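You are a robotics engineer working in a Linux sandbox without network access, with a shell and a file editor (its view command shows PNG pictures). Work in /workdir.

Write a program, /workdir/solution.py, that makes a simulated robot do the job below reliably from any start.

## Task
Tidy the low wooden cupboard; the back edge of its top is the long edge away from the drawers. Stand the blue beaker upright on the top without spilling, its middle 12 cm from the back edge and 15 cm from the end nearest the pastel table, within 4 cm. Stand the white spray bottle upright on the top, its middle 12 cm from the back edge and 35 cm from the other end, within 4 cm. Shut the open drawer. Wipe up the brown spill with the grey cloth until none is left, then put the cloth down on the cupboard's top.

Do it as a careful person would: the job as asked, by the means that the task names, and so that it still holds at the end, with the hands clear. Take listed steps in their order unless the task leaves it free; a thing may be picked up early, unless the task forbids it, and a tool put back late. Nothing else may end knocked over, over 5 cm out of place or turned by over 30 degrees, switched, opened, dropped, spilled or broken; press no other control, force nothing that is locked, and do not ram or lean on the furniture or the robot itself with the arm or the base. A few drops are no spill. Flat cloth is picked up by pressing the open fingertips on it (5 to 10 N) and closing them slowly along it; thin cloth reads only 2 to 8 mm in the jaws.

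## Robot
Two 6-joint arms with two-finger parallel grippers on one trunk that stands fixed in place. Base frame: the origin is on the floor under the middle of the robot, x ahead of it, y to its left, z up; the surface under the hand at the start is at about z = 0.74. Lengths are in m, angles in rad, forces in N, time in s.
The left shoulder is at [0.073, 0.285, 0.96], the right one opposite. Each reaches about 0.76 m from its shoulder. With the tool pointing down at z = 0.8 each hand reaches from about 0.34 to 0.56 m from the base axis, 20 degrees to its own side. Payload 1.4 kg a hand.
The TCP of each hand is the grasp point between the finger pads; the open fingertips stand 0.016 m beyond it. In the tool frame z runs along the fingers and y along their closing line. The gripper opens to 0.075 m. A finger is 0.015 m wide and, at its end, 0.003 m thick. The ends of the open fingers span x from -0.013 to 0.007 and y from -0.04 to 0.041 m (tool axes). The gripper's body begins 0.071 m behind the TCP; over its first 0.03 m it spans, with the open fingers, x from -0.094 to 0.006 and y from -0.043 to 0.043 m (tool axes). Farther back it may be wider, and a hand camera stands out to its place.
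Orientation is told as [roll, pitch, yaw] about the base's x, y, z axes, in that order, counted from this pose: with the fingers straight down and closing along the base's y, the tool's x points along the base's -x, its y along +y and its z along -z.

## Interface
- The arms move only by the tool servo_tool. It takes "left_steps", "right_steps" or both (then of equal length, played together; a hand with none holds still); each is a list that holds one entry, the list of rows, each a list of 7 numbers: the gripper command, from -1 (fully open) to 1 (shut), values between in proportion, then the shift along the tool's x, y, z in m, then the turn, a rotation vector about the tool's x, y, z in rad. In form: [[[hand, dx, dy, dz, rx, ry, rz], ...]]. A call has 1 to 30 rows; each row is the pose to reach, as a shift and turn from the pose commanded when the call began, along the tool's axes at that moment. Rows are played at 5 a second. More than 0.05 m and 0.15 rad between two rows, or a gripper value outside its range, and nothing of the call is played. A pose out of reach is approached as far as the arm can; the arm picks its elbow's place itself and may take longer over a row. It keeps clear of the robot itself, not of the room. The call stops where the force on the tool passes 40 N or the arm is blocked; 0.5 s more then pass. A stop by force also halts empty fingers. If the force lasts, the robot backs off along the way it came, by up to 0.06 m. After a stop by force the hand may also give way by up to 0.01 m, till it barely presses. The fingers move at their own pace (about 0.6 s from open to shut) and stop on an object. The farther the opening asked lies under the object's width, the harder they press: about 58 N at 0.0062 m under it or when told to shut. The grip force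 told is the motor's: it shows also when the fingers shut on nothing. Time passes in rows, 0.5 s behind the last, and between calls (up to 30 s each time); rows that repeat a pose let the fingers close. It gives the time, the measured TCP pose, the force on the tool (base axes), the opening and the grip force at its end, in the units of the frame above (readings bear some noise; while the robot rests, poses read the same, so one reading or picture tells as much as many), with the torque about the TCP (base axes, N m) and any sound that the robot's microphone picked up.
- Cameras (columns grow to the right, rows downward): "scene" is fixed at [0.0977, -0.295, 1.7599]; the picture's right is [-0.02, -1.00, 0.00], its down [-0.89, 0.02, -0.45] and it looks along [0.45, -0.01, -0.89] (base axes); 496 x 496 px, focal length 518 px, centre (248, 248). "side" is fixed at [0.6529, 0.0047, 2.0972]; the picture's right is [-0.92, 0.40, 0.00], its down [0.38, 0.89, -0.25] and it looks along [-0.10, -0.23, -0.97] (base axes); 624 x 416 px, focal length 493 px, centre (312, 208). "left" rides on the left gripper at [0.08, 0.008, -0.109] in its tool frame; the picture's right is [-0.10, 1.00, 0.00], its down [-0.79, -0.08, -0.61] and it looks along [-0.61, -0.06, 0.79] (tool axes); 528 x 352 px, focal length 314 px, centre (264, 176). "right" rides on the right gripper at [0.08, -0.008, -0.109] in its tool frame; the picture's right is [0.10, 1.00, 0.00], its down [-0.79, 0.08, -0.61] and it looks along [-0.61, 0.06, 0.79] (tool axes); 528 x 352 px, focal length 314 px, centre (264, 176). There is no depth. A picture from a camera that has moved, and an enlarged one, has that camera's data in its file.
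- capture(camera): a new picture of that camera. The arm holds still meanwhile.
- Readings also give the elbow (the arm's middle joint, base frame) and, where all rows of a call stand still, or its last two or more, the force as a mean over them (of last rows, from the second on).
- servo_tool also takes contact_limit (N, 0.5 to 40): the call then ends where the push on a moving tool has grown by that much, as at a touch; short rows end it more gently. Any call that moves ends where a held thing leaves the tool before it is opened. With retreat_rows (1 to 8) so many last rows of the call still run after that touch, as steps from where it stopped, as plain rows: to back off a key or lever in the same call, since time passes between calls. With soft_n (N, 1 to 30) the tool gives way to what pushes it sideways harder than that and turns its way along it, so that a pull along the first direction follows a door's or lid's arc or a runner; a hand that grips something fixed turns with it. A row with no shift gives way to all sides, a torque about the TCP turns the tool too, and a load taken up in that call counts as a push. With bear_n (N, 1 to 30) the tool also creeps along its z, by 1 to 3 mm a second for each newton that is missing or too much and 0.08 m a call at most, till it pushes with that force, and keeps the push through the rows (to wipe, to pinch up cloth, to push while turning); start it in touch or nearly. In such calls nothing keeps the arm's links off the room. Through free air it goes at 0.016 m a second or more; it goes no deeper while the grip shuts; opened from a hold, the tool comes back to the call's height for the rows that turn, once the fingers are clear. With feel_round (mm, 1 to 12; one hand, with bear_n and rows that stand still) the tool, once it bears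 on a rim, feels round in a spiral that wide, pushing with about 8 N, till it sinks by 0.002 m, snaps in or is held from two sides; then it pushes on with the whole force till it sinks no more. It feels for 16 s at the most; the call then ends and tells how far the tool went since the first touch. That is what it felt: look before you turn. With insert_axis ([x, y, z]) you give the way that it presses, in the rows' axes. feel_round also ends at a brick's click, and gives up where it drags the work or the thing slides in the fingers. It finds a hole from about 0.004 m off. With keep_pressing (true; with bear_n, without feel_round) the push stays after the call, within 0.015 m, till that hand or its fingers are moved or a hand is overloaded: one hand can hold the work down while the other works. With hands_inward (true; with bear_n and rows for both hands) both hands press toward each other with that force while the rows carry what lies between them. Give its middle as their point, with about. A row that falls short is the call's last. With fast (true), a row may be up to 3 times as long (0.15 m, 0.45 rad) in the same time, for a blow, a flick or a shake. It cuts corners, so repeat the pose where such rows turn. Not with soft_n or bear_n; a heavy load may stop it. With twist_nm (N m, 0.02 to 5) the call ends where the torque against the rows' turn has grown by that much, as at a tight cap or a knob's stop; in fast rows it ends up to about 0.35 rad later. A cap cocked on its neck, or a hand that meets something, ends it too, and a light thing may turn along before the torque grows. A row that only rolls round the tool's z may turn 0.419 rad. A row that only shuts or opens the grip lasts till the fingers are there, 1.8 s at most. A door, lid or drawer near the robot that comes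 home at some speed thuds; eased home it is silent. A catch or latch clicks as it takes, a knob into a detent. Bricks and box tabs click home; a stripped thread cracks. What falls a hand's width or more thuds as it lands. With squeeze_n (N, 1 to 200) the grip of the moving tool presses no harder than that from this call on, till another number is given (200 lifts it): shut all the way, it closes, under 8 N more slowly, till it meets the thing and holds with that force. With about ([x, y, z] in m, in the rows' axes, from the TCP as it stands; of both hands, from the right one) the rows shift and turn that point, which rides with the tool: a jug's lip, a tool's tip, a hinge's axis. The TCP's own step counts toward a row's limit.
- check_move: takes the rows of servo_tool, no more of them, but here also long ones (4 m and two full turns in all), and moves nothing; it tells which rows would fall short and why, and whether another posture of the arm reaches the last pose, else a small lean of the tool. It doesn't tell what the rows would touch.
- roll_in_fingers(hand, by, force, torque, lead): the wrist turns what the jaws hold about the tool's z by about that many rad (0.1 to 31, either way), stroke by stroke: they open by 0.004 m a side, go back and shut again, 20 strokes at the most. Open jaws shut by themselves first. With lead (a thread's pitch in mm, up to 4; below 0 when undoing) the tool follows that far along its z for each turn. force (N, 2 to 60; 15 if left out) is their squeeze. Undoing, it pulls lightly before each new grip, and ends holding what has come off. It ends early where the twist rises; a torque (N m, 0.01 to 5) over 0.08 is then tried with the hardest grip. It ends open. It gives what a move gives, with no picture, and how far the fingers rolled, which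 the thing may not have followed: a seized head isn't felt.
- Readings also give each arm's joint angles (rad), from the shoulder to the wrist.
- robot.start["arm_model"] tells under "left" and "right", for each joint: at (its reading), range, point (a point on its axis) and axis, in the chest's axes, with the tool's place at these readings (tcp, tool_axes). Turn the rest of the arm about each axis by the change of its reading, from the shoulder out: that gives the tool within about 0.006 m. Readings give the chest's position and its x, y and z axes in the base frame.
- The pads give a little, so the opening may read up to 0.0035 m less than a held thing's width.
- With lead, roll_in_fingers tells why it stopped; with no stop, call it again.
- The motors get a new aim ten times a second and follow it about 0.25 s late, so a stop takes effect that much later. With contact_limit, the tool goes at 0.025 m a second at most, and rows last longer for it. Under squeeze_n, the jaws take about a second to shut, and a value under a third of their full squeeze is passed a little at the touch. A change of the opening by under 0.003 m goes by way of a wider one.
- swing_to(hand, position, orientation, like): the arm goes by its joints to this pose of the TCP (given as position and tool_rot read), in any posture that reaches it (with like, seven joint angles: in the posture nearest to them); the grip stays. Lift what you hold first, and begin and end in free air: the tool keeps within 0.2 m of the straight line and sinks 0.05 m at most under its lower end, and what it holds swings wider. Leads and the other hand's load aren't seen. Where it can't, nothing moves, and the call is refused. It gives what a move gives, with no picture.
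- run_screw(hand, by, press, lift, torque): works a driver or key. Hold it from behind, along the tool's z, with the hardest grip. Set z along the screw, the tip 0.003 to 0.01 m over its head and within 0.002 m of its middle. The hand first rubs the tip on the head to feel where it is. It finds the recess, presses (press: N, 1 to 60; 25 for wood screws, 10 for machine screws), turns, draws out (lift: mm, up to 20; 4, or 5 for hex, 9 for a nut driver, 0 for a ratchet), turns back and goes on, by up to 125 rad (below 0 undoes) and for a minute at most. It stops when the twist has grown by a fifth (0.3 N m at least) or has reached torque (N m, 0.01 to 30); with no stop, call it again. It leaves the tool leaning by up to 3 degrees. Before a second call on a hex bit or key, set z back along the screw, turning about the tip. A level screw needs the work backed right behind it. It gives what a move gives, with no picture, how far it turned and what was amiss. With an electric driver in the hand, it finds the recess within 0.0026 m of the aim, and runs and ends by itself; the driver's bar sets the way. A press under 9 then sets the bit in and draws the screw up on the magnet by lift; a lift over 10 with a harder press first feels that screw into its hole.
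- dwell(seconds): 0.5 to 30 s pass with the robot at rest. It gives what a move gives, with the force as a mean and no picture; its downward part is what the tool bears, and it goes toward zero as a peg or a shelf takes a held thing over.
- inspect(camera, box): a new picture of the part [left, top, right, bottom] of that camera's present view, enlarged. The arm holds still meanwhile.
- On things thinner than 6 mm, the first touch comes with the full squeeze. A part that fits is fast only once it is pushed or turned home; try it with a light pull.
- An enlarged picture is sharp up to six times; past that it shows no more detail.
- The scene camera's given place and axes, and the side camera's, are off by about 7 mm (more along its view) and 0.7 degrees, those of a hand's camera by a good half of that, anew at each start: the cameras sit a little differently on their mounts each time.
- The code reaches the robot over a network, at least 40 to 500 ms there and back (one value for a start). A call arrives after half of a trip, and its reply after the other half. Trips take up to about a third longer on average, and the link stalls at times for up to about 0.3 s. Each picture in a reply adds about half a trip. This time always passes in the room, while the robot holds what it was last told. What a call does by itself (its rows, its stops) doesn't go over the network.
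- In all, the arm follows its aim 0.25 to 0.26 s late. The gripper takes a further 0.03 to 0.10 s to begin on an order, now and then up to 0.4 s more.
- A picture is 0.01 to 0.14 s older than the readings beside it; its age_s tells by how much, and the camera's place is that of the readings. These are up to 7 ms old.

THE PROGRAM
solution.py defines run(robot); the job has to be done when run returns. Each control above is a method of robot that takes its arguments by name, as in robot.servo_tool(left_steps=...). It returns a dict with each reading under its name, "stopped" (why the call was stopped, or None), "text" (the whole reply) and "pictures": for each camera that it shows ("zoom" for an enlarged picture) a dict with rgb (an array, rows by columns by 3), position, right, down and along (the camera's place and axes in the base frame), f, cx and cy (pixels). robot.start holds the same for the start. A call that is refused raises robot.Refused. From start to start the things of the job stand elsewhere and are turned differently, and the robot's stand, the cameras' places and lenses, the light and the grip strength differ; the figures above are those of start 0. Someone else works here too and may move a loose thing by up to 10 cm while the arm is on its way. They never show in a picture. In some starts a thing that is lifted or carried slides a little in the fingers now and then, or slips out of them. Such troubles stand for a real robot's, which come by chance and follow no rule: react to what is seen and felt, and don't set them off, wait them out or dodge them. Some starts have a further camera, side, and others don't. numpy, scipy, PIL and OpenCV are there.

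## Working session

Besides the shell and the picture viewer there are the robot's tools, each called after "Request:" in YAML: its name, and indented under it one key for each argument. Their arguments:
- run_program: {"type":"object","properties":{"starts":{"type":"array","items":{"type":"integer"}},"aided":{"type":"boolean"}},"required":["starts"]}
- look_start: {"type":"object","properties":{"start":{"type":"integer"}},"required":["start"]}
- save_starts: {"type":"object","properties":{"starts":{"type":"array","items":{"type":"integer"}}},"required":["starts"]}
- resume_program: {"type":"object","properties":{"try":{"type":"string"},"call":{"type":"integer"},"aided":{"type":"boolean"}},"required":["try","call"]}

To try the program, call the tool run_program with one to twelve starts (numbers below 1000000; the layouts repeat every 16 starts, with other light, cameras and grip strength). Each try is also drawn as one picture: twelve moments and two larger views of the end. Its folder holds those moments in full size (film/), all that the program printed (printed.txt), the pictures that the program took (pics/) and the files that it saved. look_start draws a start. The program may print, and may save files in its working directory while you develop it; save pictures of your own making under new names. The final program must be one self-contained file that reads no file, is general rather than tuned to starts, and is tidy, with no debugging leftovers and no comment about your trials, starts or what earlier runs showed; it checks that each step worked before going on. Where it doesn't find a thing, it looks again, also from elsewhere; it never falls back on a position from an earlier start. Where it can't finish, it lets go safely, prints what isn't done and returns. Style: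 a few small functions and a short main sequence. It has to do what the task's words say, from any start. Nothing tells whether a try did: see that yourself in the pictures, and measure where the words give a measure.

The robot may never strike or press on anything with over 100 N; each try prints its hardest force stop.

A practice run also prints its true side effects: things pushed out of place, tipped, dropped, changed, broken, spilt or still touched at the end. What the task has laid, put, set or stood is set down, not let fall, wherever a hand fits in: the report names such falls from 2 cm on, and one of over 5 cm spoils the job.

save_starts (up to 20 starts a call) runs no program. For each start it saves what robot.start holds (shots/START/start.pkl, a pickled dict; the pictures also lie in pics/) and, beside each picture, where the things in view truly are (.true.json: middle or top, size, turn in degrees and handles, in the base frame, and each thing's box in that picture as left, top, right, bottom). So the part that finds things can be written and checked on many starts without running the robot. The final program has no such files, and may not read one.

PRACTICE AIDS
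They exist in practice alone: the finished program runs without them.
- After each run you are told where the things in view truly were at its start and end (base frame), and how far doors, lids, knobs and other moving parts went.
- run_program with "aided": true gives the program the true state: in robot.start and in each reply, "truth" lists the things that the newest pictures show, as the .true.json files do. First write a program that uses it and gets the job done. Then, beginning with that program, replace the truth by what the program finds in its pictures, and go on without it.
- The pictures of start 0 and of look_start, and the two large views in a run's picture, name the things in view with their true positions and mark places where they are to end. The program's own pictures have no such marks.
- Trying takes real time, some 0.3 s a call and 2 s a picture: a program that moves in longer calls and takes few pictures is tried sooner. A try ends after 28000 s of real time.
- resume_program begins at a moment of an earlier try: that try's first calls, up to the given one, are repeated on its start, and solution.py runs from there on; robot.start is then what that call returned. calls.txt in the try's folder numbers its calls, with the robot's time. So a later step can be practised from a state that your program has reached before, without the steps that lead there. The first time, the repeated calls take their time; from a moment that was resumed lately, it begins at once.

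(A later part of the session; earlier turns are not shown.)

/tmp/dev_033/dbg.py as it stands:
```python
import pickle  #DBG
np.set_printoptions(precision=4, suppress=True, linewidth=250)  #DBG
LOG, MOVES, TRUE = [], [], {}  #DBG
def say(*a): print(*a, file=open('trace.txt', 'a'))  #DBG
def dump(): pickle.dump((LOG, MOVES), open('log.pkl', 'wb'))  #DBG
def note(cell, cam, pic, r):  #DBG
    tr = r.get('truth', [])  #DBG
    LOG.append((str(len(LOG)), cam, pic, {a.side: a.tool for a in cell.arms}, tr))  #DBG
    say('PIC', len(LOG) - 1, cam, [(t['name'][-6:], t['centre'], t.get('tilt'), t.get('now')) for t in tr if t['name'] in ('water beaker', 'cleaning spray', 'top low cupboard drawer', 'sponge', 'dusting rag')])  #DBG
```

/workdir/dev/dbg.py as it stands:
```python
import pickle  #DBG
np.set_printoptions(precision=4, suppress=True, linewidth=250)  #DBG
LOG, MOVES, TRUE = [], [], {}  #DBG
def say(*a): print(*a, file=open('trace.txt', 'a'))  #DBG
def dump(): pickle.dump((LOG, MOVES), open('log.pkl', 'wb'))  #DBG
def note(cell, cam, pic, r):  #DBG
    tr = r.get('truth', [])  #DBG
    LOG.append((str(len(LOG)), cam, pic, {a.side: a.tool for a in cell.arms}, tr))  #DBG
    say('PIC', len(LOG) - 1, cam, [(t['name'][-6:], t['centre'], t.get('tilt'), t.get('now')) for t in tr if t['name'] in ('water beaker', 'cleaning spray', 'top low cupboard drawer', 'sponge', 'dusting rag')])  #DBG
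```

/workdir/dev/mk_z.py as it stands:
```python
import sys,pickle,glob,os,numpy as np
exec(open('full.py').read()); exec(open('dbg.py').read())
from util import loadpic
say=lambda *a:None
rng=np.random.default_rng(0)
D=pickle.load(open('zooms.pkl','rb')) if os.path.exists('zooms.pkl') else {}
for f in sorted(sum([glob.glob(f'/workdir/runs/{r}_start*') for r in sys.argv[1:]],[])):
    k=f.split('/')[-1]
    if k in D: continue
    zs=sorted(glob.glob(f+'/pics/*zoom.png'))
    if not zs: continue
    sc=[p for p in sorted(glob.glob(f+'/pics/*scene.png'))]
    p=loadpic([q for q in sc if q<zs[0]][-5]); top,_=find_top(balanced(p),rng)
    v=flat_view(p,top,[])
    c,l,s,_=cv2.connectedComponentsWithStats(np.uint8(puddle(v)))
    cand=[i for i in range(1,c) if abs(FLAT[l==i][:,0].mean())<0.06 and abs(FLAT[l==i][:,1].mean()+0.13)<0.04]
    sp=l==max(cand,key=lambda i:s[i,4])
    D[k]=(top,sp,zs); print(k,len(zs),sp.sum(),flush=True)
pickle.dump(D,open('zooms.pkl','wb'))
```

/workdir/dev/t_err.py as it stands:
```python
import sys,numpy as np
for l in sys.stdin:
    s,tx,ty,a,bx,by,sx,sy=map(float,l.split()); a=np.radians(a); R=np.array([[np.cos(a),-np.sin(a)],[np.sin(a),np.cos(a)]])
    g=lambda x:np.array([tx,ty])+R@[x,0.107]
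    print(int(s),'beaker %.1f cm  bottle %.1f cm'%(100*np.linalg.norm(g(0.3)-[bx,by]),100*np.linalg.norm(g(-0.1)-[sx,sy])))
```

View /workdir/dev/v.png

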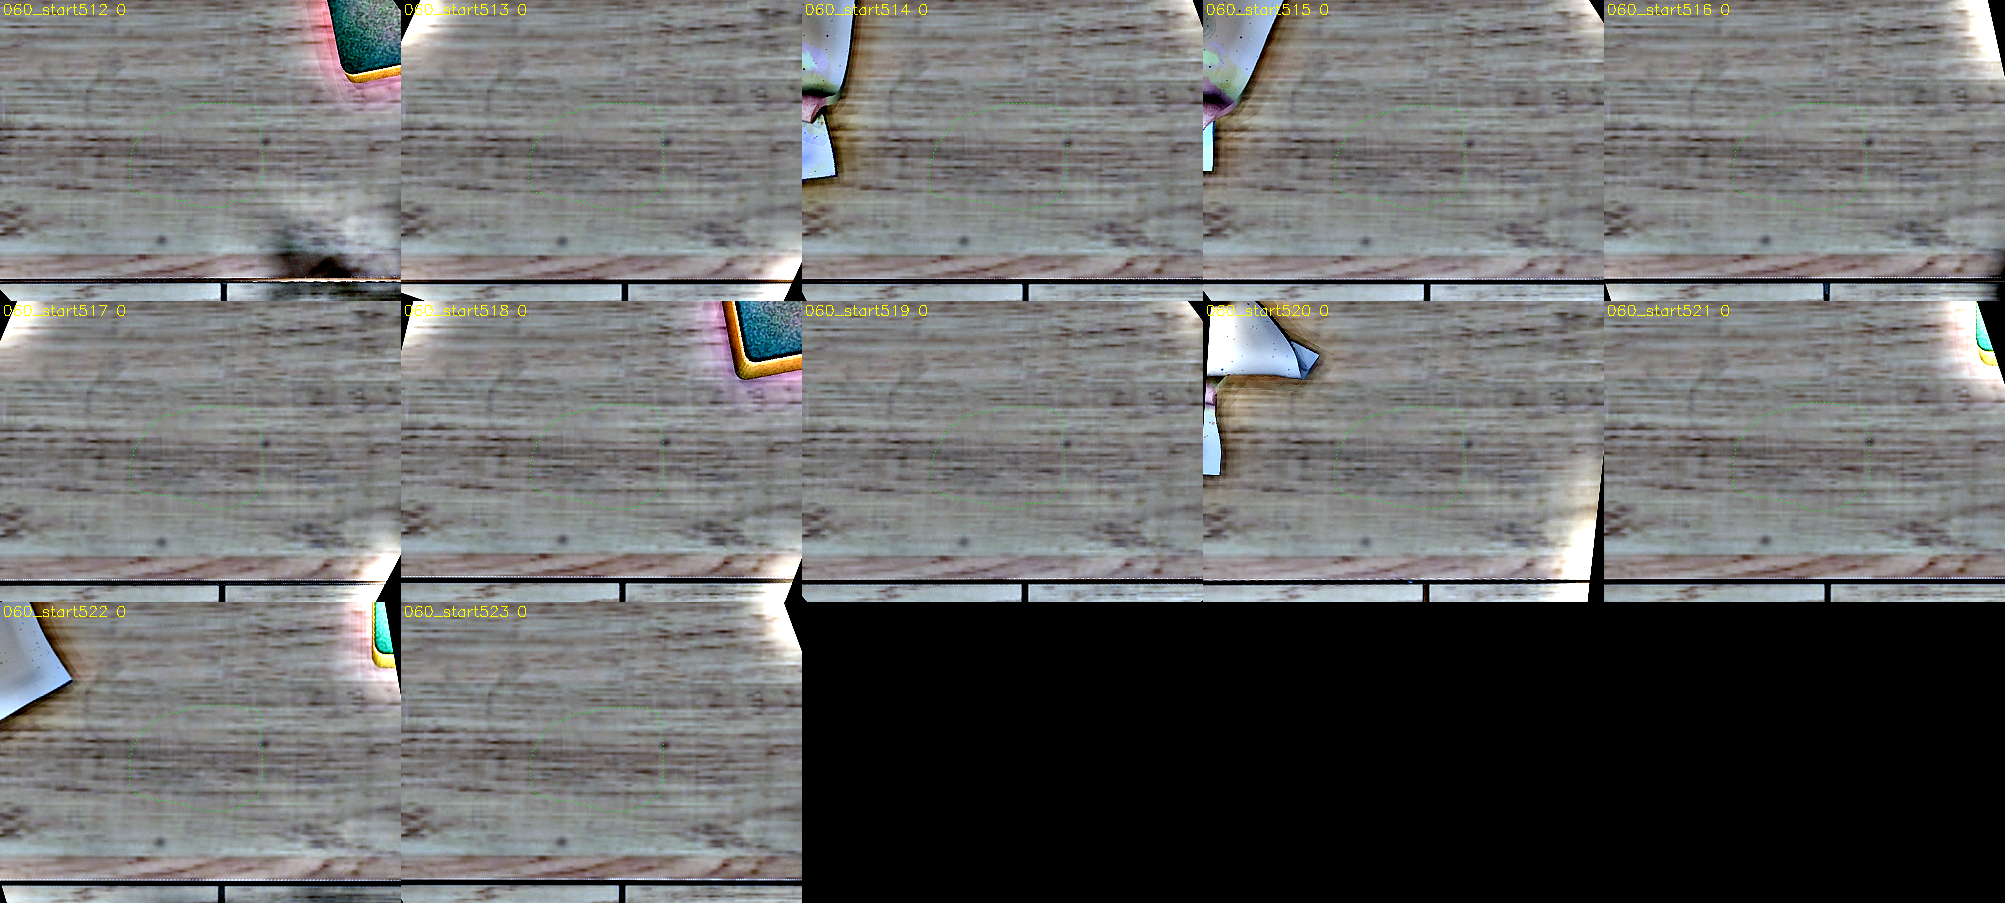

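View /workdir/runs/060_start517/film.png

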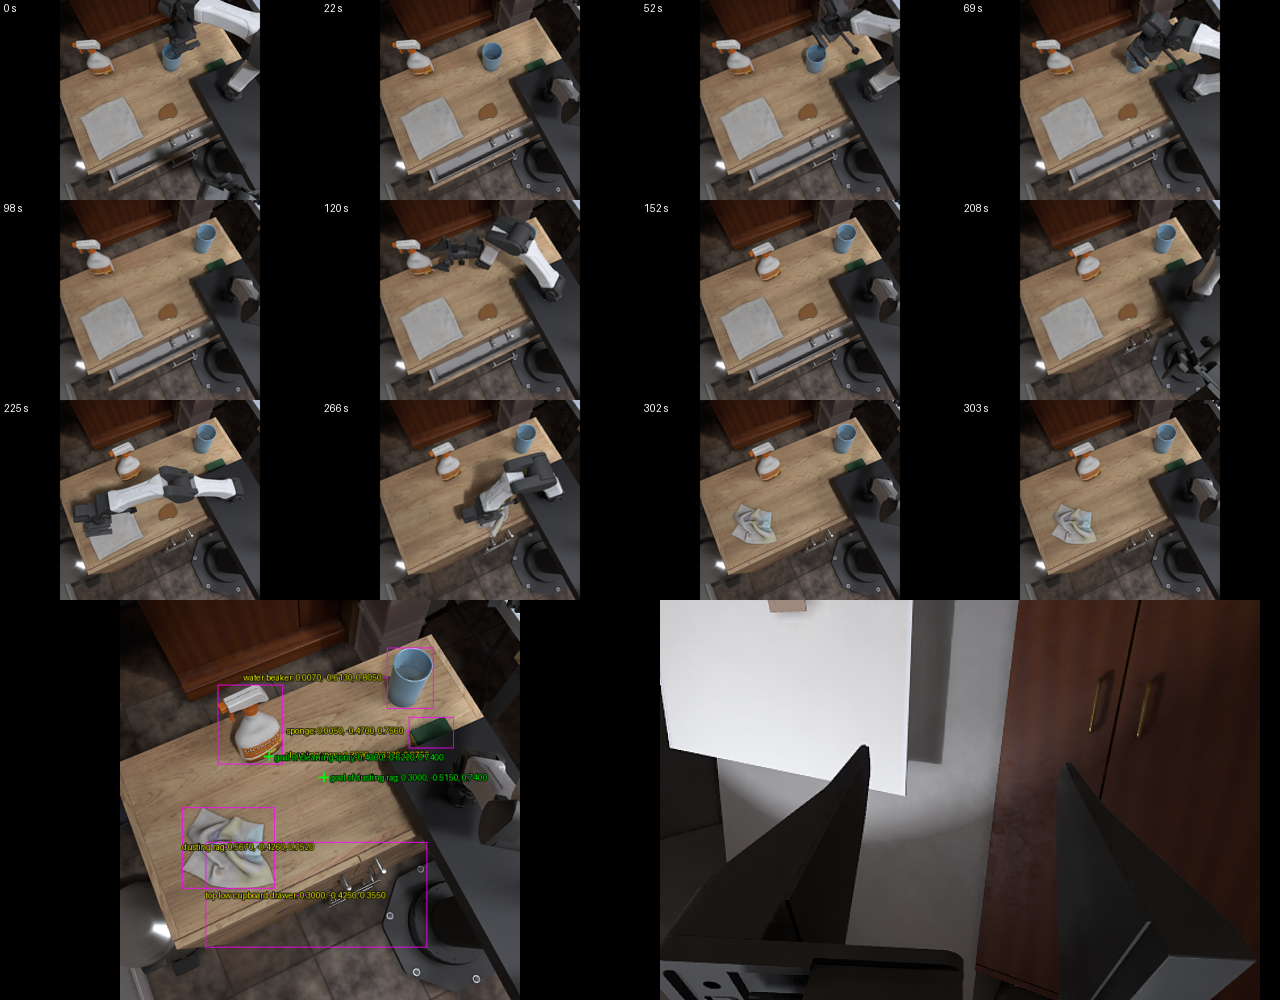

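Request:
run_program:
  starts: [524,525,526,527,604,621,638,655,705,743,786,841]

```text
start 524: the program ran to its end; ended at 288 s after 153 calls; force stops 0; side effects: none; picture: runs/061_start524/film.png
truly, at the start (base frame, m): water beaker middle [0.544, -0.605, 0.805], turned 112.0 degrees; low cupboard top top [0.506, -0.435, 0.74], turned -135.0 degrees; cleaning spray middle [0.767, -0.375, 0.875], turned 128.0 degrees; top low cupboard drawer middle [0.371, -0.301, 0.355], slid to 0.1 (shut 0.0, open 0.365); dusting rag middle [0.637, -0.173, 0.743]; sponge middle [0.284, -0.593, 0.756]; lid middle [-0.065, -0.843, 0.877], turned -135.0 degrees; right low cupboard door middle [0.181, -0.425, 0.61], turned to 0.0 degrees (shut 0.0, open 108.0); spare rice jar middle [-0.065, -0.843, 0.807], turned -135.0 degrees; left low cupboard door middle [0.496, -0.11, 0.61], turned to 0.0 degrees (shut 0.0, open 108.0)
truly, at the end (base frame, m): water beaker middle [0.363, -0.718, 0.805], turned 96.0 degrees; low cupboard top top [0.506, -0.435, 0.74], turned -135.0 degrees; cleaning spray middle [0.65, -0.446, 0.875], turned 169.0 degrees; top low cupboard drawer middle [0.442, -0.371, 0.355], slid to -0.0 (shut 0.0, open 0.365); dusting rag middle [0.616, -0.204, 0.756]
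truly, parts that move: top low cupboard drawer slides from 0 (shut) to 365 (open) mm: 100 at the start, -0 to 100 on the way, -0 at the end; right low cupboard door turns from 0 (shut) to 108 (open) degrees: 0 at the start, 0 to 0 on the way, 0 at the end; left low cupboard door turns from 0 (shut) to 108 (open) degrees: 0 at the start, 0 to 0 on the way, 0 at the end; cleaning spray trigger turns from 0 (shut) to 20 (open) degrees: -0 at the start, -0 to -0 on the way, -0 at the end; bottom low cupboard drawer slides from 0 (shut) to 365 (open) mm: 0 at the start, 0 to 0 on the way, 0 at the end
Trouble: the bottle is not in the fingers
Done: stand the beaker at its place
Done: stand the bottle at its place
Done: shut the drawer
Done: wipe up the spill and put the cloth down

start 525: the program ran to its end; ended at 265 s after 138 calls; force stops 0; side effects: none; picture: runs/061_start525/film.png
truly, at the start (base frame, m): water beaker middle [0.203, -0.586, 0.805], turned -52.0 degrees; low cupboard top top [0.3, -0.515, 0.74], turned -180.0 degrees; cleaning spray middle [0.623, -0.674, 0.875], turned -149.0 degrees; top low cupboard drawer middle [0.3, -0.325, 0.355], slid to 0.1 (shut 0.0, open 0.365); dusting rag middle [0.578, -0.422, 0.743]; sponge middle [0.016, -0.47, 0.756]
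truly, at the end (base frame, m): water beaker middle [-0.003, -0.605, 0.805], turned -85.0 degrees; low cupboard top top [0.3, -0.515, 0.74], turned -180.0 degrees; cleaning spray middle [0.394, -0.598, 0.875], turned -172.0 degrees; top low cupboard drawer middle [0.3, -0.425, 0.355], slid to -0.0 (shut 0.0, open 0.365); dusting rag middle [0.57, -0.4, 0.753]; sponge middle [0.016, -0.47, 0.756]
truly, parts that move: top low cupboard drawer slides from 0 (shut) to 365 (open) mm: 100 at the start, -0 to 100 on the way, -0 at the end; right low cupboard door turns from 0 (shut) to 108 (open) degrees: 0 at the start, 0 to 0 on the way, 0 at the end; cleaning spray trigger turns from 0 (shut) to 20 (open) degrees: -0 at the start, -0 to -0 on the way, -0 at the end; left low cupboard door turns from 0 (shut) to 108 (open) degrees: 0 at the start, 0 to 0 on the way, 0 at the end; bottom low cupboard drawer slides from 0 (shut) to 365 (open) mm: 0 at the start, 0 to 0 on the way, 0 at the end
Done: stand the beaker at its place
Done: stand the bottle at its place
Done: shut the drawer
Done: wipe up the spill and put the cloth down

start 526: the program ran to its end; ended at 262 s after 120 calls; force stops 0; side effects: none; picture: runs/061_start526/film.png
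truly, at the start (base frame, m): water beaker middle [0.157, -0.627, 0.805], turned 105.0 degrees; low cupboard top top [0.3, -0.515, 0.74], turned 180.0 degrees; cleaning spray middle [0.697, -0.602, 0.875], turned -131.0 degrees; top low cupboard drawer middle [0.3, -0.325, 0.355], slid to 0.1 (shut 0.0, open 0.365); dusting rag middle [0.578, -0.423, 0.743]; sponge middle [0.055, -0.47, 0.756]
truly, at the end (base frame, m): water beaker middle [-0.002, -0.612, 0.805], turned 87.0 degrees; low cupboard top top [0.3, -0.515, 0.74], turned 180.0 degrees; cleaning spray middle [0.402, -0.622, 0.875], turned 136.0 degrees; top low cupboard drawer middle [0.3, -0.425, 0.355], slid to -0.0 (shut 0.0, open 0.365); dusting rag middle [0.569, -0.417, 0.751]
truly, parts that move: top low cupboard drawer slides from 0 (shut) to 365 (open) mm: 100 at the start, -0 to 100 on the way, -0 at the end; right low cupboard door turns from 0 (shut) to 108 (open) degrees: 0 at the start, 0 to 0 on the way, 0 at the end; cleaning spray trigger turns from 0 (shut) to 20 (open) degrees: -0 at the start, -0 to -0 on the way, -0 at the end; left low cupboard door turns from 0 (shut) to 108 (open) degrees: 0 at the start, 0 to 0 on the way, 0 at the end
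Done: stand the beaker at its place
Done: stand the bottle at its place
Done: shut the drawer
Done: wipe up the spill and put the cloth down

start 527: the program ran to its end; ended at 282 s after 137 calls; force stops 0; side effects: none; picture: runs/061_start527/film.png
truly, at the start (base frame, m): water beaker middle [0.245, -0.687, 0.805], turned 91.0 degrees; low cupboard top top [0.3, -0.515, 0.74], turned 180.0 degrees; cleaning spray middle [0.571, -0.639, 0.875], turned 17.0 degrees; top low cupboard drawer middle [0.3, -0.325, 0.355], slid to 0.1 (shut 0.0, open 0.365); dusting rag middle [0.578, -0.423, 0.743]; sponge middle [0.1, -0.525, 0.756]
truly, at the end (base frame, m): water beaker middle [0.012, -0.619, 0.805], turned 54.0 degrees; low cupboard top top [0.3, -0.515, 0.74], turned 180.0 degrees; cleaning spray middle [0.405, -0.614, 0.875], turned -50.0 degrees; top low cupboard drawer middle [0.3, -0.425, 0.355], slid to -0.0 (shut 0.0, open 0.365); dusting rag middle [0.569, -0.406, 0.755]
truly, parts that move: top low cupboard drawer slides from 0 (shut) to 365 (open) mm: 100 at the start, -0 to 100 on the way, -0 at the end; cleaning spray trigger turns from 0 (shut) to 20 (open) degrees: -0 at the start, -0 to -0 on the way, -0 at the end; right low cupboard door turns from 0 (shut) to 108 (open) degrees: 0 at the start, 0 to 0 on the way, 0 at the end; left low cupboard door turns from 0 (shut) to 108 (open) degrees: 0 at the start, 0 to 0 on the way, 0 at the end
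Done: stand the beaker at its place
Done: stand the bottle at its place
Done: shut the drawer
Done: wipe up the spill and put the cloth down

start 604: the program ran to its end; ended at 308 s after 147 calls; force stops 0; side effects: none; picture: runs/061_start604/film.png
truly, at the start (base frame, m): water beaker middle [0.545, -0.605, 0.805], turned 112.0 degrees; low cupboard top top [0.506, -0.435, 0.74], turned -135.0 degrees; cleaning spray middle [0.767, -0.375, 0.875], turned 128.0 degrees; top low cupboard drawer middle [0.371, -0.3, 0.355], slid to 0.1 (shut 0.0, open 0.365); dusting rag middle [0.637, -0.172, 0.743]; sponge middle [0.284, -0.593, 0.756]; lid middle [-0.065, -0.843, 0.877], turned -135.0 degrees; right low cupboard door middle [0.181, -0.425, 0.61], turned to 0.0 degrees (shut 0.0, open 108.0); spare rice jar middle [-0.065, -0.843, 0.807], turned -135.0 degrees; left low cupboard door middle [0.496, -0.11, 0.61], turned to 0.0 degrees (shut 0.0, open 108.0)
truly, at the end (base frame, m): water beaker middle [0.365, -0.72, 0.805], turned 93.0 degrees; low cupboard top top [0.506, -0.435, 0.74], turned -135.0 degrees; cleaning spray middle [0.651, -0.436, 0.875], turned 155.0 degrees; top low cupboard drawer middle [0.442, -0.371, 0.355], slid to -0.0 (shut 0.0, open 0.365); dusting rag middle [0.609, -0.212, 0.753]
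truly, parts that move: top low cupboard drawer slides from 0 (shut) to 365 (open) mm: 100 at the start, -0 to 100 on the way, -0 at the end; right low cupboard door turns from 0 (shut) to 108 (open) degrees: 0 at the start, 0 to 0 on the way, 0 at the end; left low cupboard door turns from 0 (shut) to 108 (open) degrees: 0 at the start, 0 to 0 on the way, 0 at the end; cleaning spray trigger turns from 0 (shut) to 20 (open) degrees: -0 at the start, -0 to -0 on the way, -0 at the end; bottom low cupboard drawer slides from 0 (shut) to 365 (open) mm: 0 at the start, 0 to 0 on the way, 0 at the end
Trouble: the beaker is not in the fingers
Done: stand the beaker at its place
Done: stand the bottle at its place
Done: shut the drawer
Done: wipe up the spill and put the cloth down

start 621: the program ran to its end; ended at 264 s after 138 calls; force stops 0; side effects: none; picture: runs/061_start621/film.png
truly, at the start (base frame, m): water beaker middle [0.203, -0.586, 0.805], turned -52.0 degrees; low cupboard top top [0.3, -0.515, 0.74], turned 180.0 degrees; cleaning spray middle [0.623, -0.674, 0.875], turned -149.0 degrees; top low cupboard drawer middle [0.3, -0.325, 0.355], slid to 0.1 (shut 0.0, open 0.365); dusting rag middle [0.578, -0.423, 0.743]; sponge middle [0.016, -0.47, 0.756]
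truly, at the end (base frame, m): water beaker middle [0.009, -0.611, 0.805], turned -84.0 degrees; low cupboard top top [0.3, -0.515, 0.74], turned 180.0 degrees; cleaning spray middle [0.401, -0.611, 0.875], turned -160.0 degrees; top low cupboard drawer middle [0.3, -0.425, 0.355], slid to -0.0 (shut 0.0, open 0.365); dusting rag middle [0.566, -0.413, 0.754]; sponge middle [0.016, -0.47, 0.756]; lid middle [-0.392, -0.4, 0.877], turned 180.0 degrees
truly, parts that move: top low cupboard drawer slides from 0 (shut) to 365 (open) mm: 100 at the start, -0 to 100 on the way, -0 at the end; right low cupboard door turns from 0 (shut) to 108 (open) degrees: 0 at the start, 0 to 0 on the way, 0 at the end; cleaning spray trigger turns from 0 (shut) to 20 (open) degrees: -0 at the start, -0 to -0 on the way, -0 at the end; left low cupboard door turns from 0 (shut) to 108 (open) degrees: 0 at the start, 0 to 0 on the way, 0 at the end; bottom low cupboard drawer slides from 0 (shut) to 365 (open) mm: 0 at the start, 0 to 0 on the way, 0 at the end
Done: stand the beaker at its place
Done: stand the bottle at its place
Done: shut the drawer
Done: wipe up the spill and put the cloth down

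start 638: the program ran to its end; ended at 276 s after 133 calls; force stops 0; side effects: none; picture: runs/061_start638/film.png
truly, at the start (base frame, m): water beaker middle [0.157, -0.627, 0.805], turned 105.0 degrees; low cupboard top top [0.3, -0.515, 0.74], turned 180.0 degrees; cleaning spray middle [0.697, -0.602, 0.875], turned -131.0 degrees; top low cupboard drawer middle [0.3, -0.325, 0.355], slid to 0.1 (shut 0.0, open 0.365); dusting rag middle [0.578, -0.423, 0.743]; sponge middle [0.055, -0.47, 0.756]
truly, at the end (base frame, m): water beaker middle [0.003, -0.626, 0.805], turned 68.0 degrees; low cupboard top top [0.3, -0.515, 0.74], turned 180.0 degrees; cleaning spray middle [0.389, -0.629, 0.875], turned -169.0 degrees; top low cupboard drawer middle [0.3, -0.425, 0.355], slid to 0.0004 (shut 0.0, open 0.365); dusting rag middle [0.566, -0.428, 0.754]; sponge middle [0.055, -0.47, 0.756]
truly, parts that move: top low cupboard drawer slides from 0 (shut) to 365 (open) mm: 100 at the start, 0.4 to 100 on the way, 0.4 at the end; right low cupboard door turns from 0 (shut) to 108 (open) degrees: 0 at the start, 0 to 0 on the way, 0 at the end; cleaning spray trigger turns from 0 (shut) to 20 (open) degrees: -0 at the start, -0 to -0 on the way, -0 at the end; left low cupboard door turns from 0 (shut) to 108 (open) degrees: 0 at the start, 0 to 0 on the way, 0 at the end; bottom low cupboard drawer slides from 0 (shut) to 365 (open) mm: 0 at the start, 0 to 0 on the way, 0 at the end
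Done: stand the beaker at its place
Done: stand the bottle at its place
Done: shut the drawer
Done: wipe up the spill and put the cloth down

start 655: the program ran to its end; ended at 254 s after 136 calls; force stops 0; side effects: none; picture: runs/061_start655/film.png
truly, at the start (base frame, m): water beaker middle [0.245, -0.687, 0.805], turned 91.0 degrees; low cupboard top top [0.3, -0.515, 0.74], turned 180.0 degrees; cleaning spray middle [0.571, -0.639, 0.875], turned 17.0 degrees; top low cupboard drawer middle [0.3, -0.325, 0.355], slid to 0.1 (shut 0.0, open 0.365); dusting rag middle [0.578, -0.423, 0.743]; sponge middle [0.1, -0.525, 0.756]
truly, at the end (base frame, m): water beaker middle [0.013, -0.608, 0.805], turned 64.0 degrees; low cupboard top top [0.3, -0.515, 0.74], turned 180.0 degrees; cleaning spray middle [0.396, -0.613, 0.875], turned -46.0 degrees; top low cupboard drawer middle [0.3, -0.425, 0.355], slid to -0.0 (shut 0.0, open 0.365); dusting rag middle [0.568, -0.4, 0.754]; lid middle [-0.392, -0.4, 0.877], turned 180.0 degrees; sponge middle [0.1, -0.525, 0.756]
truly, parts that move: top low cupboard drawer slides from 0 (shut) to 365 (open) mm: 100 at the start, -0 to 100 on the way, -0 at the end; cleaning spray trigger turns from 0 (shut) to 20 (open) degrees: -0 at the start, -0 to -0 on the way, -0 at the end; right low cupboard door turns from 0 (shut) to 108 (open) degrees: 0 at the start, 0 to 0 on the way, 0 at the end; left low cupboard door turns from 0 (shut) to 108 (open) degrees: 0 at the start, 0 to 0 on the way, 0 at the end
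Done: stand the beaker at its place
Done: stand the bottle at its place
Done: shut the drawer
Done: wipe up the spill and put the cloth down

start 705: the program ran to its end; ended at 249 s after 127 calls; force stops 0; side effects: none; picture: runs/061_start705/film.png
truly, at the start (base frame, m): water beaker middle [0.697, 0.473, 0.805], turned 16.0 degrees; low cupboard top top [0.506, 0.435, 0.74], turned -45.0 degrees; cleaning spray middle [0.355, 0.828, 0.875], turned -115.0 degrees; top low cupboard drawer middle [0.371, 0.301, 0.355], slid to 0.1 (shut 0.0, open 0.365); dusting rag middle [0.243, 0.566, 0.743]; left low cupboard door middle [0.181, 0.425, 0.61], turned to 0.0 degrees (shut 0.0, open 108.0); right low cupboard door middle [0.496, 0.11, 0.61], turned to 0.0 degrees (shut 0.0, open 108.0); sponge middle [0.595, 0.241, 0.756]
truly, at the end (base frame, m): water beaker middle [0.781, 0.311, 0.805], turned 8.0 degrees; low cupboard top top [0.506, 0.435, 0.74], turned -45.0 degrees; cleaning spray middle [0.495, 0.591, 0.875], turned -126.0 degrees; top low cupboard drawer middle [0.442, 0.371, 0.355], slid to -0.0 (shut 0.0, open 0.365); dusting rag middle [0.269, 0.554, 0.755]
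truly, parts that move: top low cupboard drawer slides from 0 (shut) to 365 (open) mm: 100 at the start, -0 to 100 on the way, -0 at the end; left low cupboard door turns from 0 (shut) to 108 (open) degrees: 0 at the start, 0 to 0 on the way, 0 at the end; right low cupboard door turns from 0 (shut) to 108 (open) degrees: 0 at the start, 0 to 0 on the way, 0 at the end; cleaning spray trigger turns from 0 (shut) to 20 (open) degrees: -0 at the start, -0 to -0 on the way, -0 at the end
Done: stand the beaker at its place
Done: stand the bottle at its place
Done: shut the drawer
Done: wipe up the spill and put the cloth down

start 743: the program ran to its end; ended at 243 s after 131 calls; force stops 0; side effects: none; picture: runs/061_start743/film.png
truly, at the start (base frame, m): water beaker middle [0.764, 0.42, 0.805], turned -134.0 degrees; low cupboard top top [0.506, 0.435, 0.74], turned -45.0 degrees; cleaning spray middle [0.387, 0.731, 0.875], turned 9.0 degrees; top low cupboard drawer middle [0.371, 0.301, 0.355], slid to 0.1 (shut 0.0, open 0.365); dusting rag middle [0.243, 0.566, 0.743]; left low cupboard door middle [0.181, 0.425, 0.61], turned to 0.0 degrees (shut 0.0, open 108.0); sponge middle [0.592, 0.238, 0.756]; cleaning spray trigger middle [0.351, 0.726, 0.965], turned to -0.0 degrees (shut 0.0, open 20.0); right low cupboard door middle [0.496, 0.11, 0.61], turned to 0.0 degrees (shut 0.0, open 108.0)
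truly, at the end (base frame, m): water beaker middle [0.791, 0.292, 0.805], turned -163.0 degrees; low cupboard top top [0.506, 0.435, 0.74], turned -45.0 degrees; cleaning spray middle [0.512, 0.572, 0.875], turned 32.0 degrees; top low cupboard drawer middle [0.442, 0.371, 0.355], slid to -0.0 (shut 0.0, open 0.365); dusting rag middle [0.29, 0.557, 0.755]
truly, parts that move: top low cupboard drawer slides from 0 (shut) to 365 (open) mm: 100 at the start, -0 to 100 on the way, -0 at the end; left low cupboard door turns from 0 (shut) to 108 (open) degrees: 0 at the start, 0 to 0 on the way, 0 at the end; cleaning spray trigger turns from 0 (shut) to 20 (open) degrees: -0 at the start, -0 to -0 on the way, -0 at the end; right low cupboard door turns from 0 (shut) to 108 (open) degrees: 0 at the start, 0 to 0 on the way, 0 at the end
Done: stand the beaker at its place
Done: stand the bottle at its place
Done: shut the drawer
Done: wipe up the spill and put the cloth down

start 786: the program ran to its end; ended at 263 s after 128 calls; force stops 0; side effects: none; picture: runs/061_start786/film.png
truly, at the start (base frame, m): water beaker middle [0.509, -0.489, 0.805], turned -16.0 degrees; low cupboard top top [0.576, -0.293, 0.74], turned -135.0 degrees; cleaning spray middle [0.794, -0.265, 0.875], turned -9.0 degrees; top low cupboard drawer middle [0.442, -0.159, 0.355], slid to 0.1 (shut 0.0, open 0.365); dusting rag middle [0.708, -0.031, 0.743]; lid middle [0.006, -0.701, 0.877], turned -135.0 degrees; sponge middle [0.342, -0.465, 0.756]; spare rice jar middle [0.006, -0.701, 0.807], turned -135.0 degrees; lid middle [-0.049, -0.813, 0.852], turned -135.0 degrees; rice bath jar middle [-0.049, -0.813, 0.794], turned -135.0 degrees
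truly, at the end (base frame, m): water beaker middle [0.431, -0.575, 0.805], turned -22.0 degrees; low cupboard top top [0.576, -0.293, 0.74], turned -135.0 degrees; cleaning spray middle [0.72, -0.294, 0.875], turned -1.0 degrees; top low cupboard drawer middle [0.512, -0.229, 0.355], slid to 0.0005 (shut 0.0, open 0.365); dusting rag middle [0.644, -0.077, 0.755]
truly, parts that move: top low cupboard drawer slides from 0 (shut) to 365 (open) mm: 100 at the start, 0.5 to 100 on the way, 0.5 at the end; cleaning spray trigger turns from 0 (shut) to 20 (open) degrees: -0 at the start, -0 to -0 on the way, -0 at the end; right low cupboard door turns from 0 (shut) to 108 (open) degrees: 0 at the start, 0 to 0 on the way, 0 at the end; left low cupboard door turns from 0 (shut) to 108 (open) degrees: 0 at the start, 0 to 0 on the way, 0 at the end
Done: stand the beaker at its place
Done: stand the bottle at its place
Done: shut the drawer
Done: wipe up the spill and put the cloth down

start 841: the program ran to its end; ended at 278 s after 141 calls; force stops 0; side effects: none; picture: runs/061_start841/film.png
truly, at the start (base frame, m): water beaker middle [0.699, 0.416, 0.805], turned -33.0 degrees; low cupboard top top [0.506, 0.435, 0.74], turned -45.0 degrees; cleaning spray middle [0.312, 0.791, 0.875], turned -60.0 degrees; top low cupboard drawer middle [0.371, 0.301, 0.355], slid to 0.1 (shut 0.0, open 0.365); dusting rag middle [0.243, 0.566, 0.743]; sponge middle [0.583, 0.294, 0.756]; left low cupboard door middle [0.181, 0.425, 0.61], turned to 0.0 degrees (shut 0.0, open 108.0); right low cupboard door middle [0.496, 0.11, 0.61], turned to 0.0 degrees (shut 0.0, open 108.0); cleaning spray trigger middle [0.294, 0.822, 0.965], turned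 to -0.0 degrees (shut 0.0, open 20.0)
truly, at the end (base frame, m): water beaker middle [0.807, 0.309, 0.805], turned -15.0 degrees; low cupboard top top [0.506, 0.435, 0.74], turned -45.0 degrees; cleaning spray middle [0.502, 0.581, 0.875], turned -113.0 degrees; top low cupboard drawer middle [0.442, 0.371, 0.355], slid to -0.0 (shut 0.0, open 0.365); dusting rag middle [0.27, 0.566, 0.756]
truly, parts that move: top low cupboard drawer slides from 0 (shut) to 365 (open) mm: 100 at the start, -0 to 100 on the way, -0 at the end; left low cupboard door turns from 0 (shut) to 108 (open) degrees: 0 at the start, 0 to 0 on the way, 0 at the end; right low cupboard door turns from 0 (shut) to 108 (open) degrees: 0 at the start, 0 to 0 on the way, 0 at the end; cleaning spray trigger turns from 0 (shut) to 20 (open) degrees: -0 at the start, -0 to -0 on the way, -0 at the end
Done: stand the beaker at its place
Done: stand the bottle at its place
Done: shut the drawer
Done: wipe up the spill and put the cloth down
```

```bash
cd /workdir/dev; export OMP_NUM_THREADS=1; python t_err.py <<'E'
524 .506 -.435 -135 .363 -.718 .65 -.446
525 .3 -.515 180 -.003 -.605 .394 -.598
526 .3 -.515 180 -.002 -.612 .402 -.622
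527 .3 -.515 180 .012 -.619 .405 -.614
604 .506 -.435 -135 .365 -.72 .651 -.436
621 .3 -.515 180 .009 -.611 .401 -.611
638 .3 -.515 180 .003 -.626 .389 -.629
655 .3 -.515 180 .013 -.608 .396 -.613
705 .506 .435 -45 .781 .311 .495 .591
743 .506 .435 -45 .791 .292 .512 .572
786 .576 -.293 -135 .431 -.575 .72 -.294
841 .506 .435 -45 .807 .309 .502 .581
E
python mk_z.py 061; python t_z2.py 061; for s in 524 604; do ls ../runs/061_start$s/pics | grep png | tr '\n' ' '; echo; head -75 ../runs/061_start$s/calls.txt | tr '\n' ';' | sed 's/servo_tool/sv/g;s/capture/c/g'; echo; done
```

```text
524 beaker 0.8 cm  bottle 0.6 cm
525 beaker 1.7 cm  bottle 2.5 cm
526 beaker 1.0 cm  bottle 0.2 cm
527 beaker 1.2 cm  bottle 0.9 cm
604 beaker 0.5 cm  bottle 0.4 cm
621 beaker 1.4 cm  bottle 1.1 cm
638 beaker 0.5 cm  bottle 1.3 cm
655 beaker 1.9 cm  bottle 1.0 cm
705 beaker 1.8 cm  bottle 1.9 cm
743 beaker 0.7 cm  bottle 0.9 cm
786 beaker 1.0 cm  bottle 0.5 cm
841 beaker 1.7 cm  bottle 0.9 cm
061_start524 1 2082
061_start525 1 2096
061_start526 1 2078
061_start527 1 2135
061_start604 1 2084
061_start621 1 1978
061_start638 1 2213
061_start655 1 2057
061_start705 1 2123
061_start743 1 2215
061_start786 1 2290
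061_start841 1 2203
000_left.png 000_right.png 000_scene.png 000_side.png 004_scene.png 005_scene.png 006_scene.png 007_scene.png 010_scene.png 011_right.png 017_scene.png 018_right.png 032_scene.png 033_scene.png 034_scene.png 038_scene.png 039_right.png 044_scene.png 045_right.png 055_scene.png 058_scene.png 059_scene.png 062_scene.png 063_right.png 068_scene.png 069_right.png 081_scene.png 082_scene.png 083_scene.png 118_scene.png 119_scene.png 120_scene.png 121_scene.png 122_scene.png 124_scene.png 175_zoom.png 176_scene.png 177_scene.png 178_scene.png 
1 8.3 s sv;2 13.2 s sv;3 13.3 s c;4 18.2 s c;5 18.6 s c;6 19.3 s c;7 28.4 s sv;8 28.5 s c;9 29.0 s c;10 31.9 s sv;11 33.3 s sv;12 34.1 s sv;13 34.9 s sv;14 34.9 s c;15 35.5 s c;16 39.3 s sv;17 40.1 s sv;18 40.8 s sv;19 41.6 s sv;20 42.8 s sv;21 49.4 s sv;22 50.2 s sv;23 51.4 s sv;24 53.1 s sv;25 57.2 s sv;26 57.2 s c;27 57.8 s c;28 60.0 s c;29 71.6 s sv;30 74.8 s sv;31 74.8 s c;32 77.3 s c;33 80.6 s sv;34 82.0 s sv;35 82.8 s sv;36 82.8 s c;37 85.0 s c;38 87.7 s sv;39 89.9 s sv;40 91.4 s sv;41 94.4 s sv;42 95.2 s sv;43 97.0 s sv;44 99.0 s sv;45 99.0 s c;46 105.1 s sv;47 105.2 s c;48 106.9 s c;49 116.5 s sv;50 116.5 s c;51 119.0 s c;52 122.0 s sv;53 123.4 s sv;54 124.2 s sv;55 124.3 s c;56 126.4 s c;57 129.2 s sv;58 131.2 s sv;59 132.8 s sv;60 139.4 s sv;61 140.2 s sv;62 142.1 s sv;63 144.0 s sv;64 149.0 s sv;65 149.1 s c;66 151.2 s c;67 151.3 s c;68 167.1 s sv;69 168.1 s sv;70 168.9 s sv;71 169.7 s sv;72 170.6 s sv;73 171.4 s sv;74 172.4 s sv;75 173.3 s sv;
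000_left.png 000_right.png 000_scene.png 000_side.png 005_scene.png 006_scene.png 007_scene.png 008_scene.png 011_scene.png 012_right.png 017_scene.png 018_right.png 029_scene.png 032_scene.png 033_scene.png 036_scene.png 037_right.png 043_scene.png 044_right.png 055_scene.png 056_scene.png 057_scene.png 061_scene.png 062_right.png 067_scene.png 068_right.png 080_scene.png 081_scene.png 082_scene.png 115_scene.png 116_scene.png 117_scene.png 118_scene.png 119_scene.png 121_scene.png 171_zoom.png 172_scene.png 173_scene.png 174_scene.png 
1 8.2 s sv;2 13.7 s sv;3 13.9 s c;4 19.2 s c;5 19.8 s c;6 20.7 s c;7 30.9 s sv;8 31.1 s c;9 31.9 s c;10 34.5 s sv;11 36.0 s sv;12 37.0 s sv;13 37.1 s c;14 37.9 s c;15 40.7 s sv;16 42.7 s sv;17 44.0 s sv;18 48.5 s sv;19 49.4 s sv;20 51.5 s sv;21 54.2 s sv;22 54.4 s c;23 60.2 s sv;24 60.4 s c;25 61.2 s c;26 71.4 s sv;27 71.6 s c;28 72.5 s c;29 75.5 s sv;30 77.0 s sv;31 77.9 s sv;32 78.9 s sv;33 79.1 s c;34 80.0 s c;35 83.9 s sv;36 85.3 s sv;37 92.0 s sv;38 92.9 s sv;39 95.1 s sv;40 97.0 s sv;41 101.9 s sv;42 102.1 s c;43 102.9 s c;44 105.2 s c;45 116.6 s sv;46 122.3 s sv;47 122.5 s c;48 124.8 s c;49 128.1 s sv;50 129.6 s sv;51 130.5 s sv;52 130.7 s c;53 133.0 s c;54 136.0 s sv;55 138.1 s sv;56 139.8 s sv;57 146.5 s sv;58 147.4 s sv;59 149.0 s sv;60 151.1 s sv;61 156.7 s sv;62 156.9 s c;63 159.5 s c;64 159.8 s c;65 175.2 s sv;66 176.3 s sv;67 177.2 s sv;68 178.2 s sv;69 179.3 s sv;70 180.4 s sv;71 181.4 s sv;72 182.6 s sv;73 183.6 s sv;74 184.7 s sv;75 185.8 s sv;
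```

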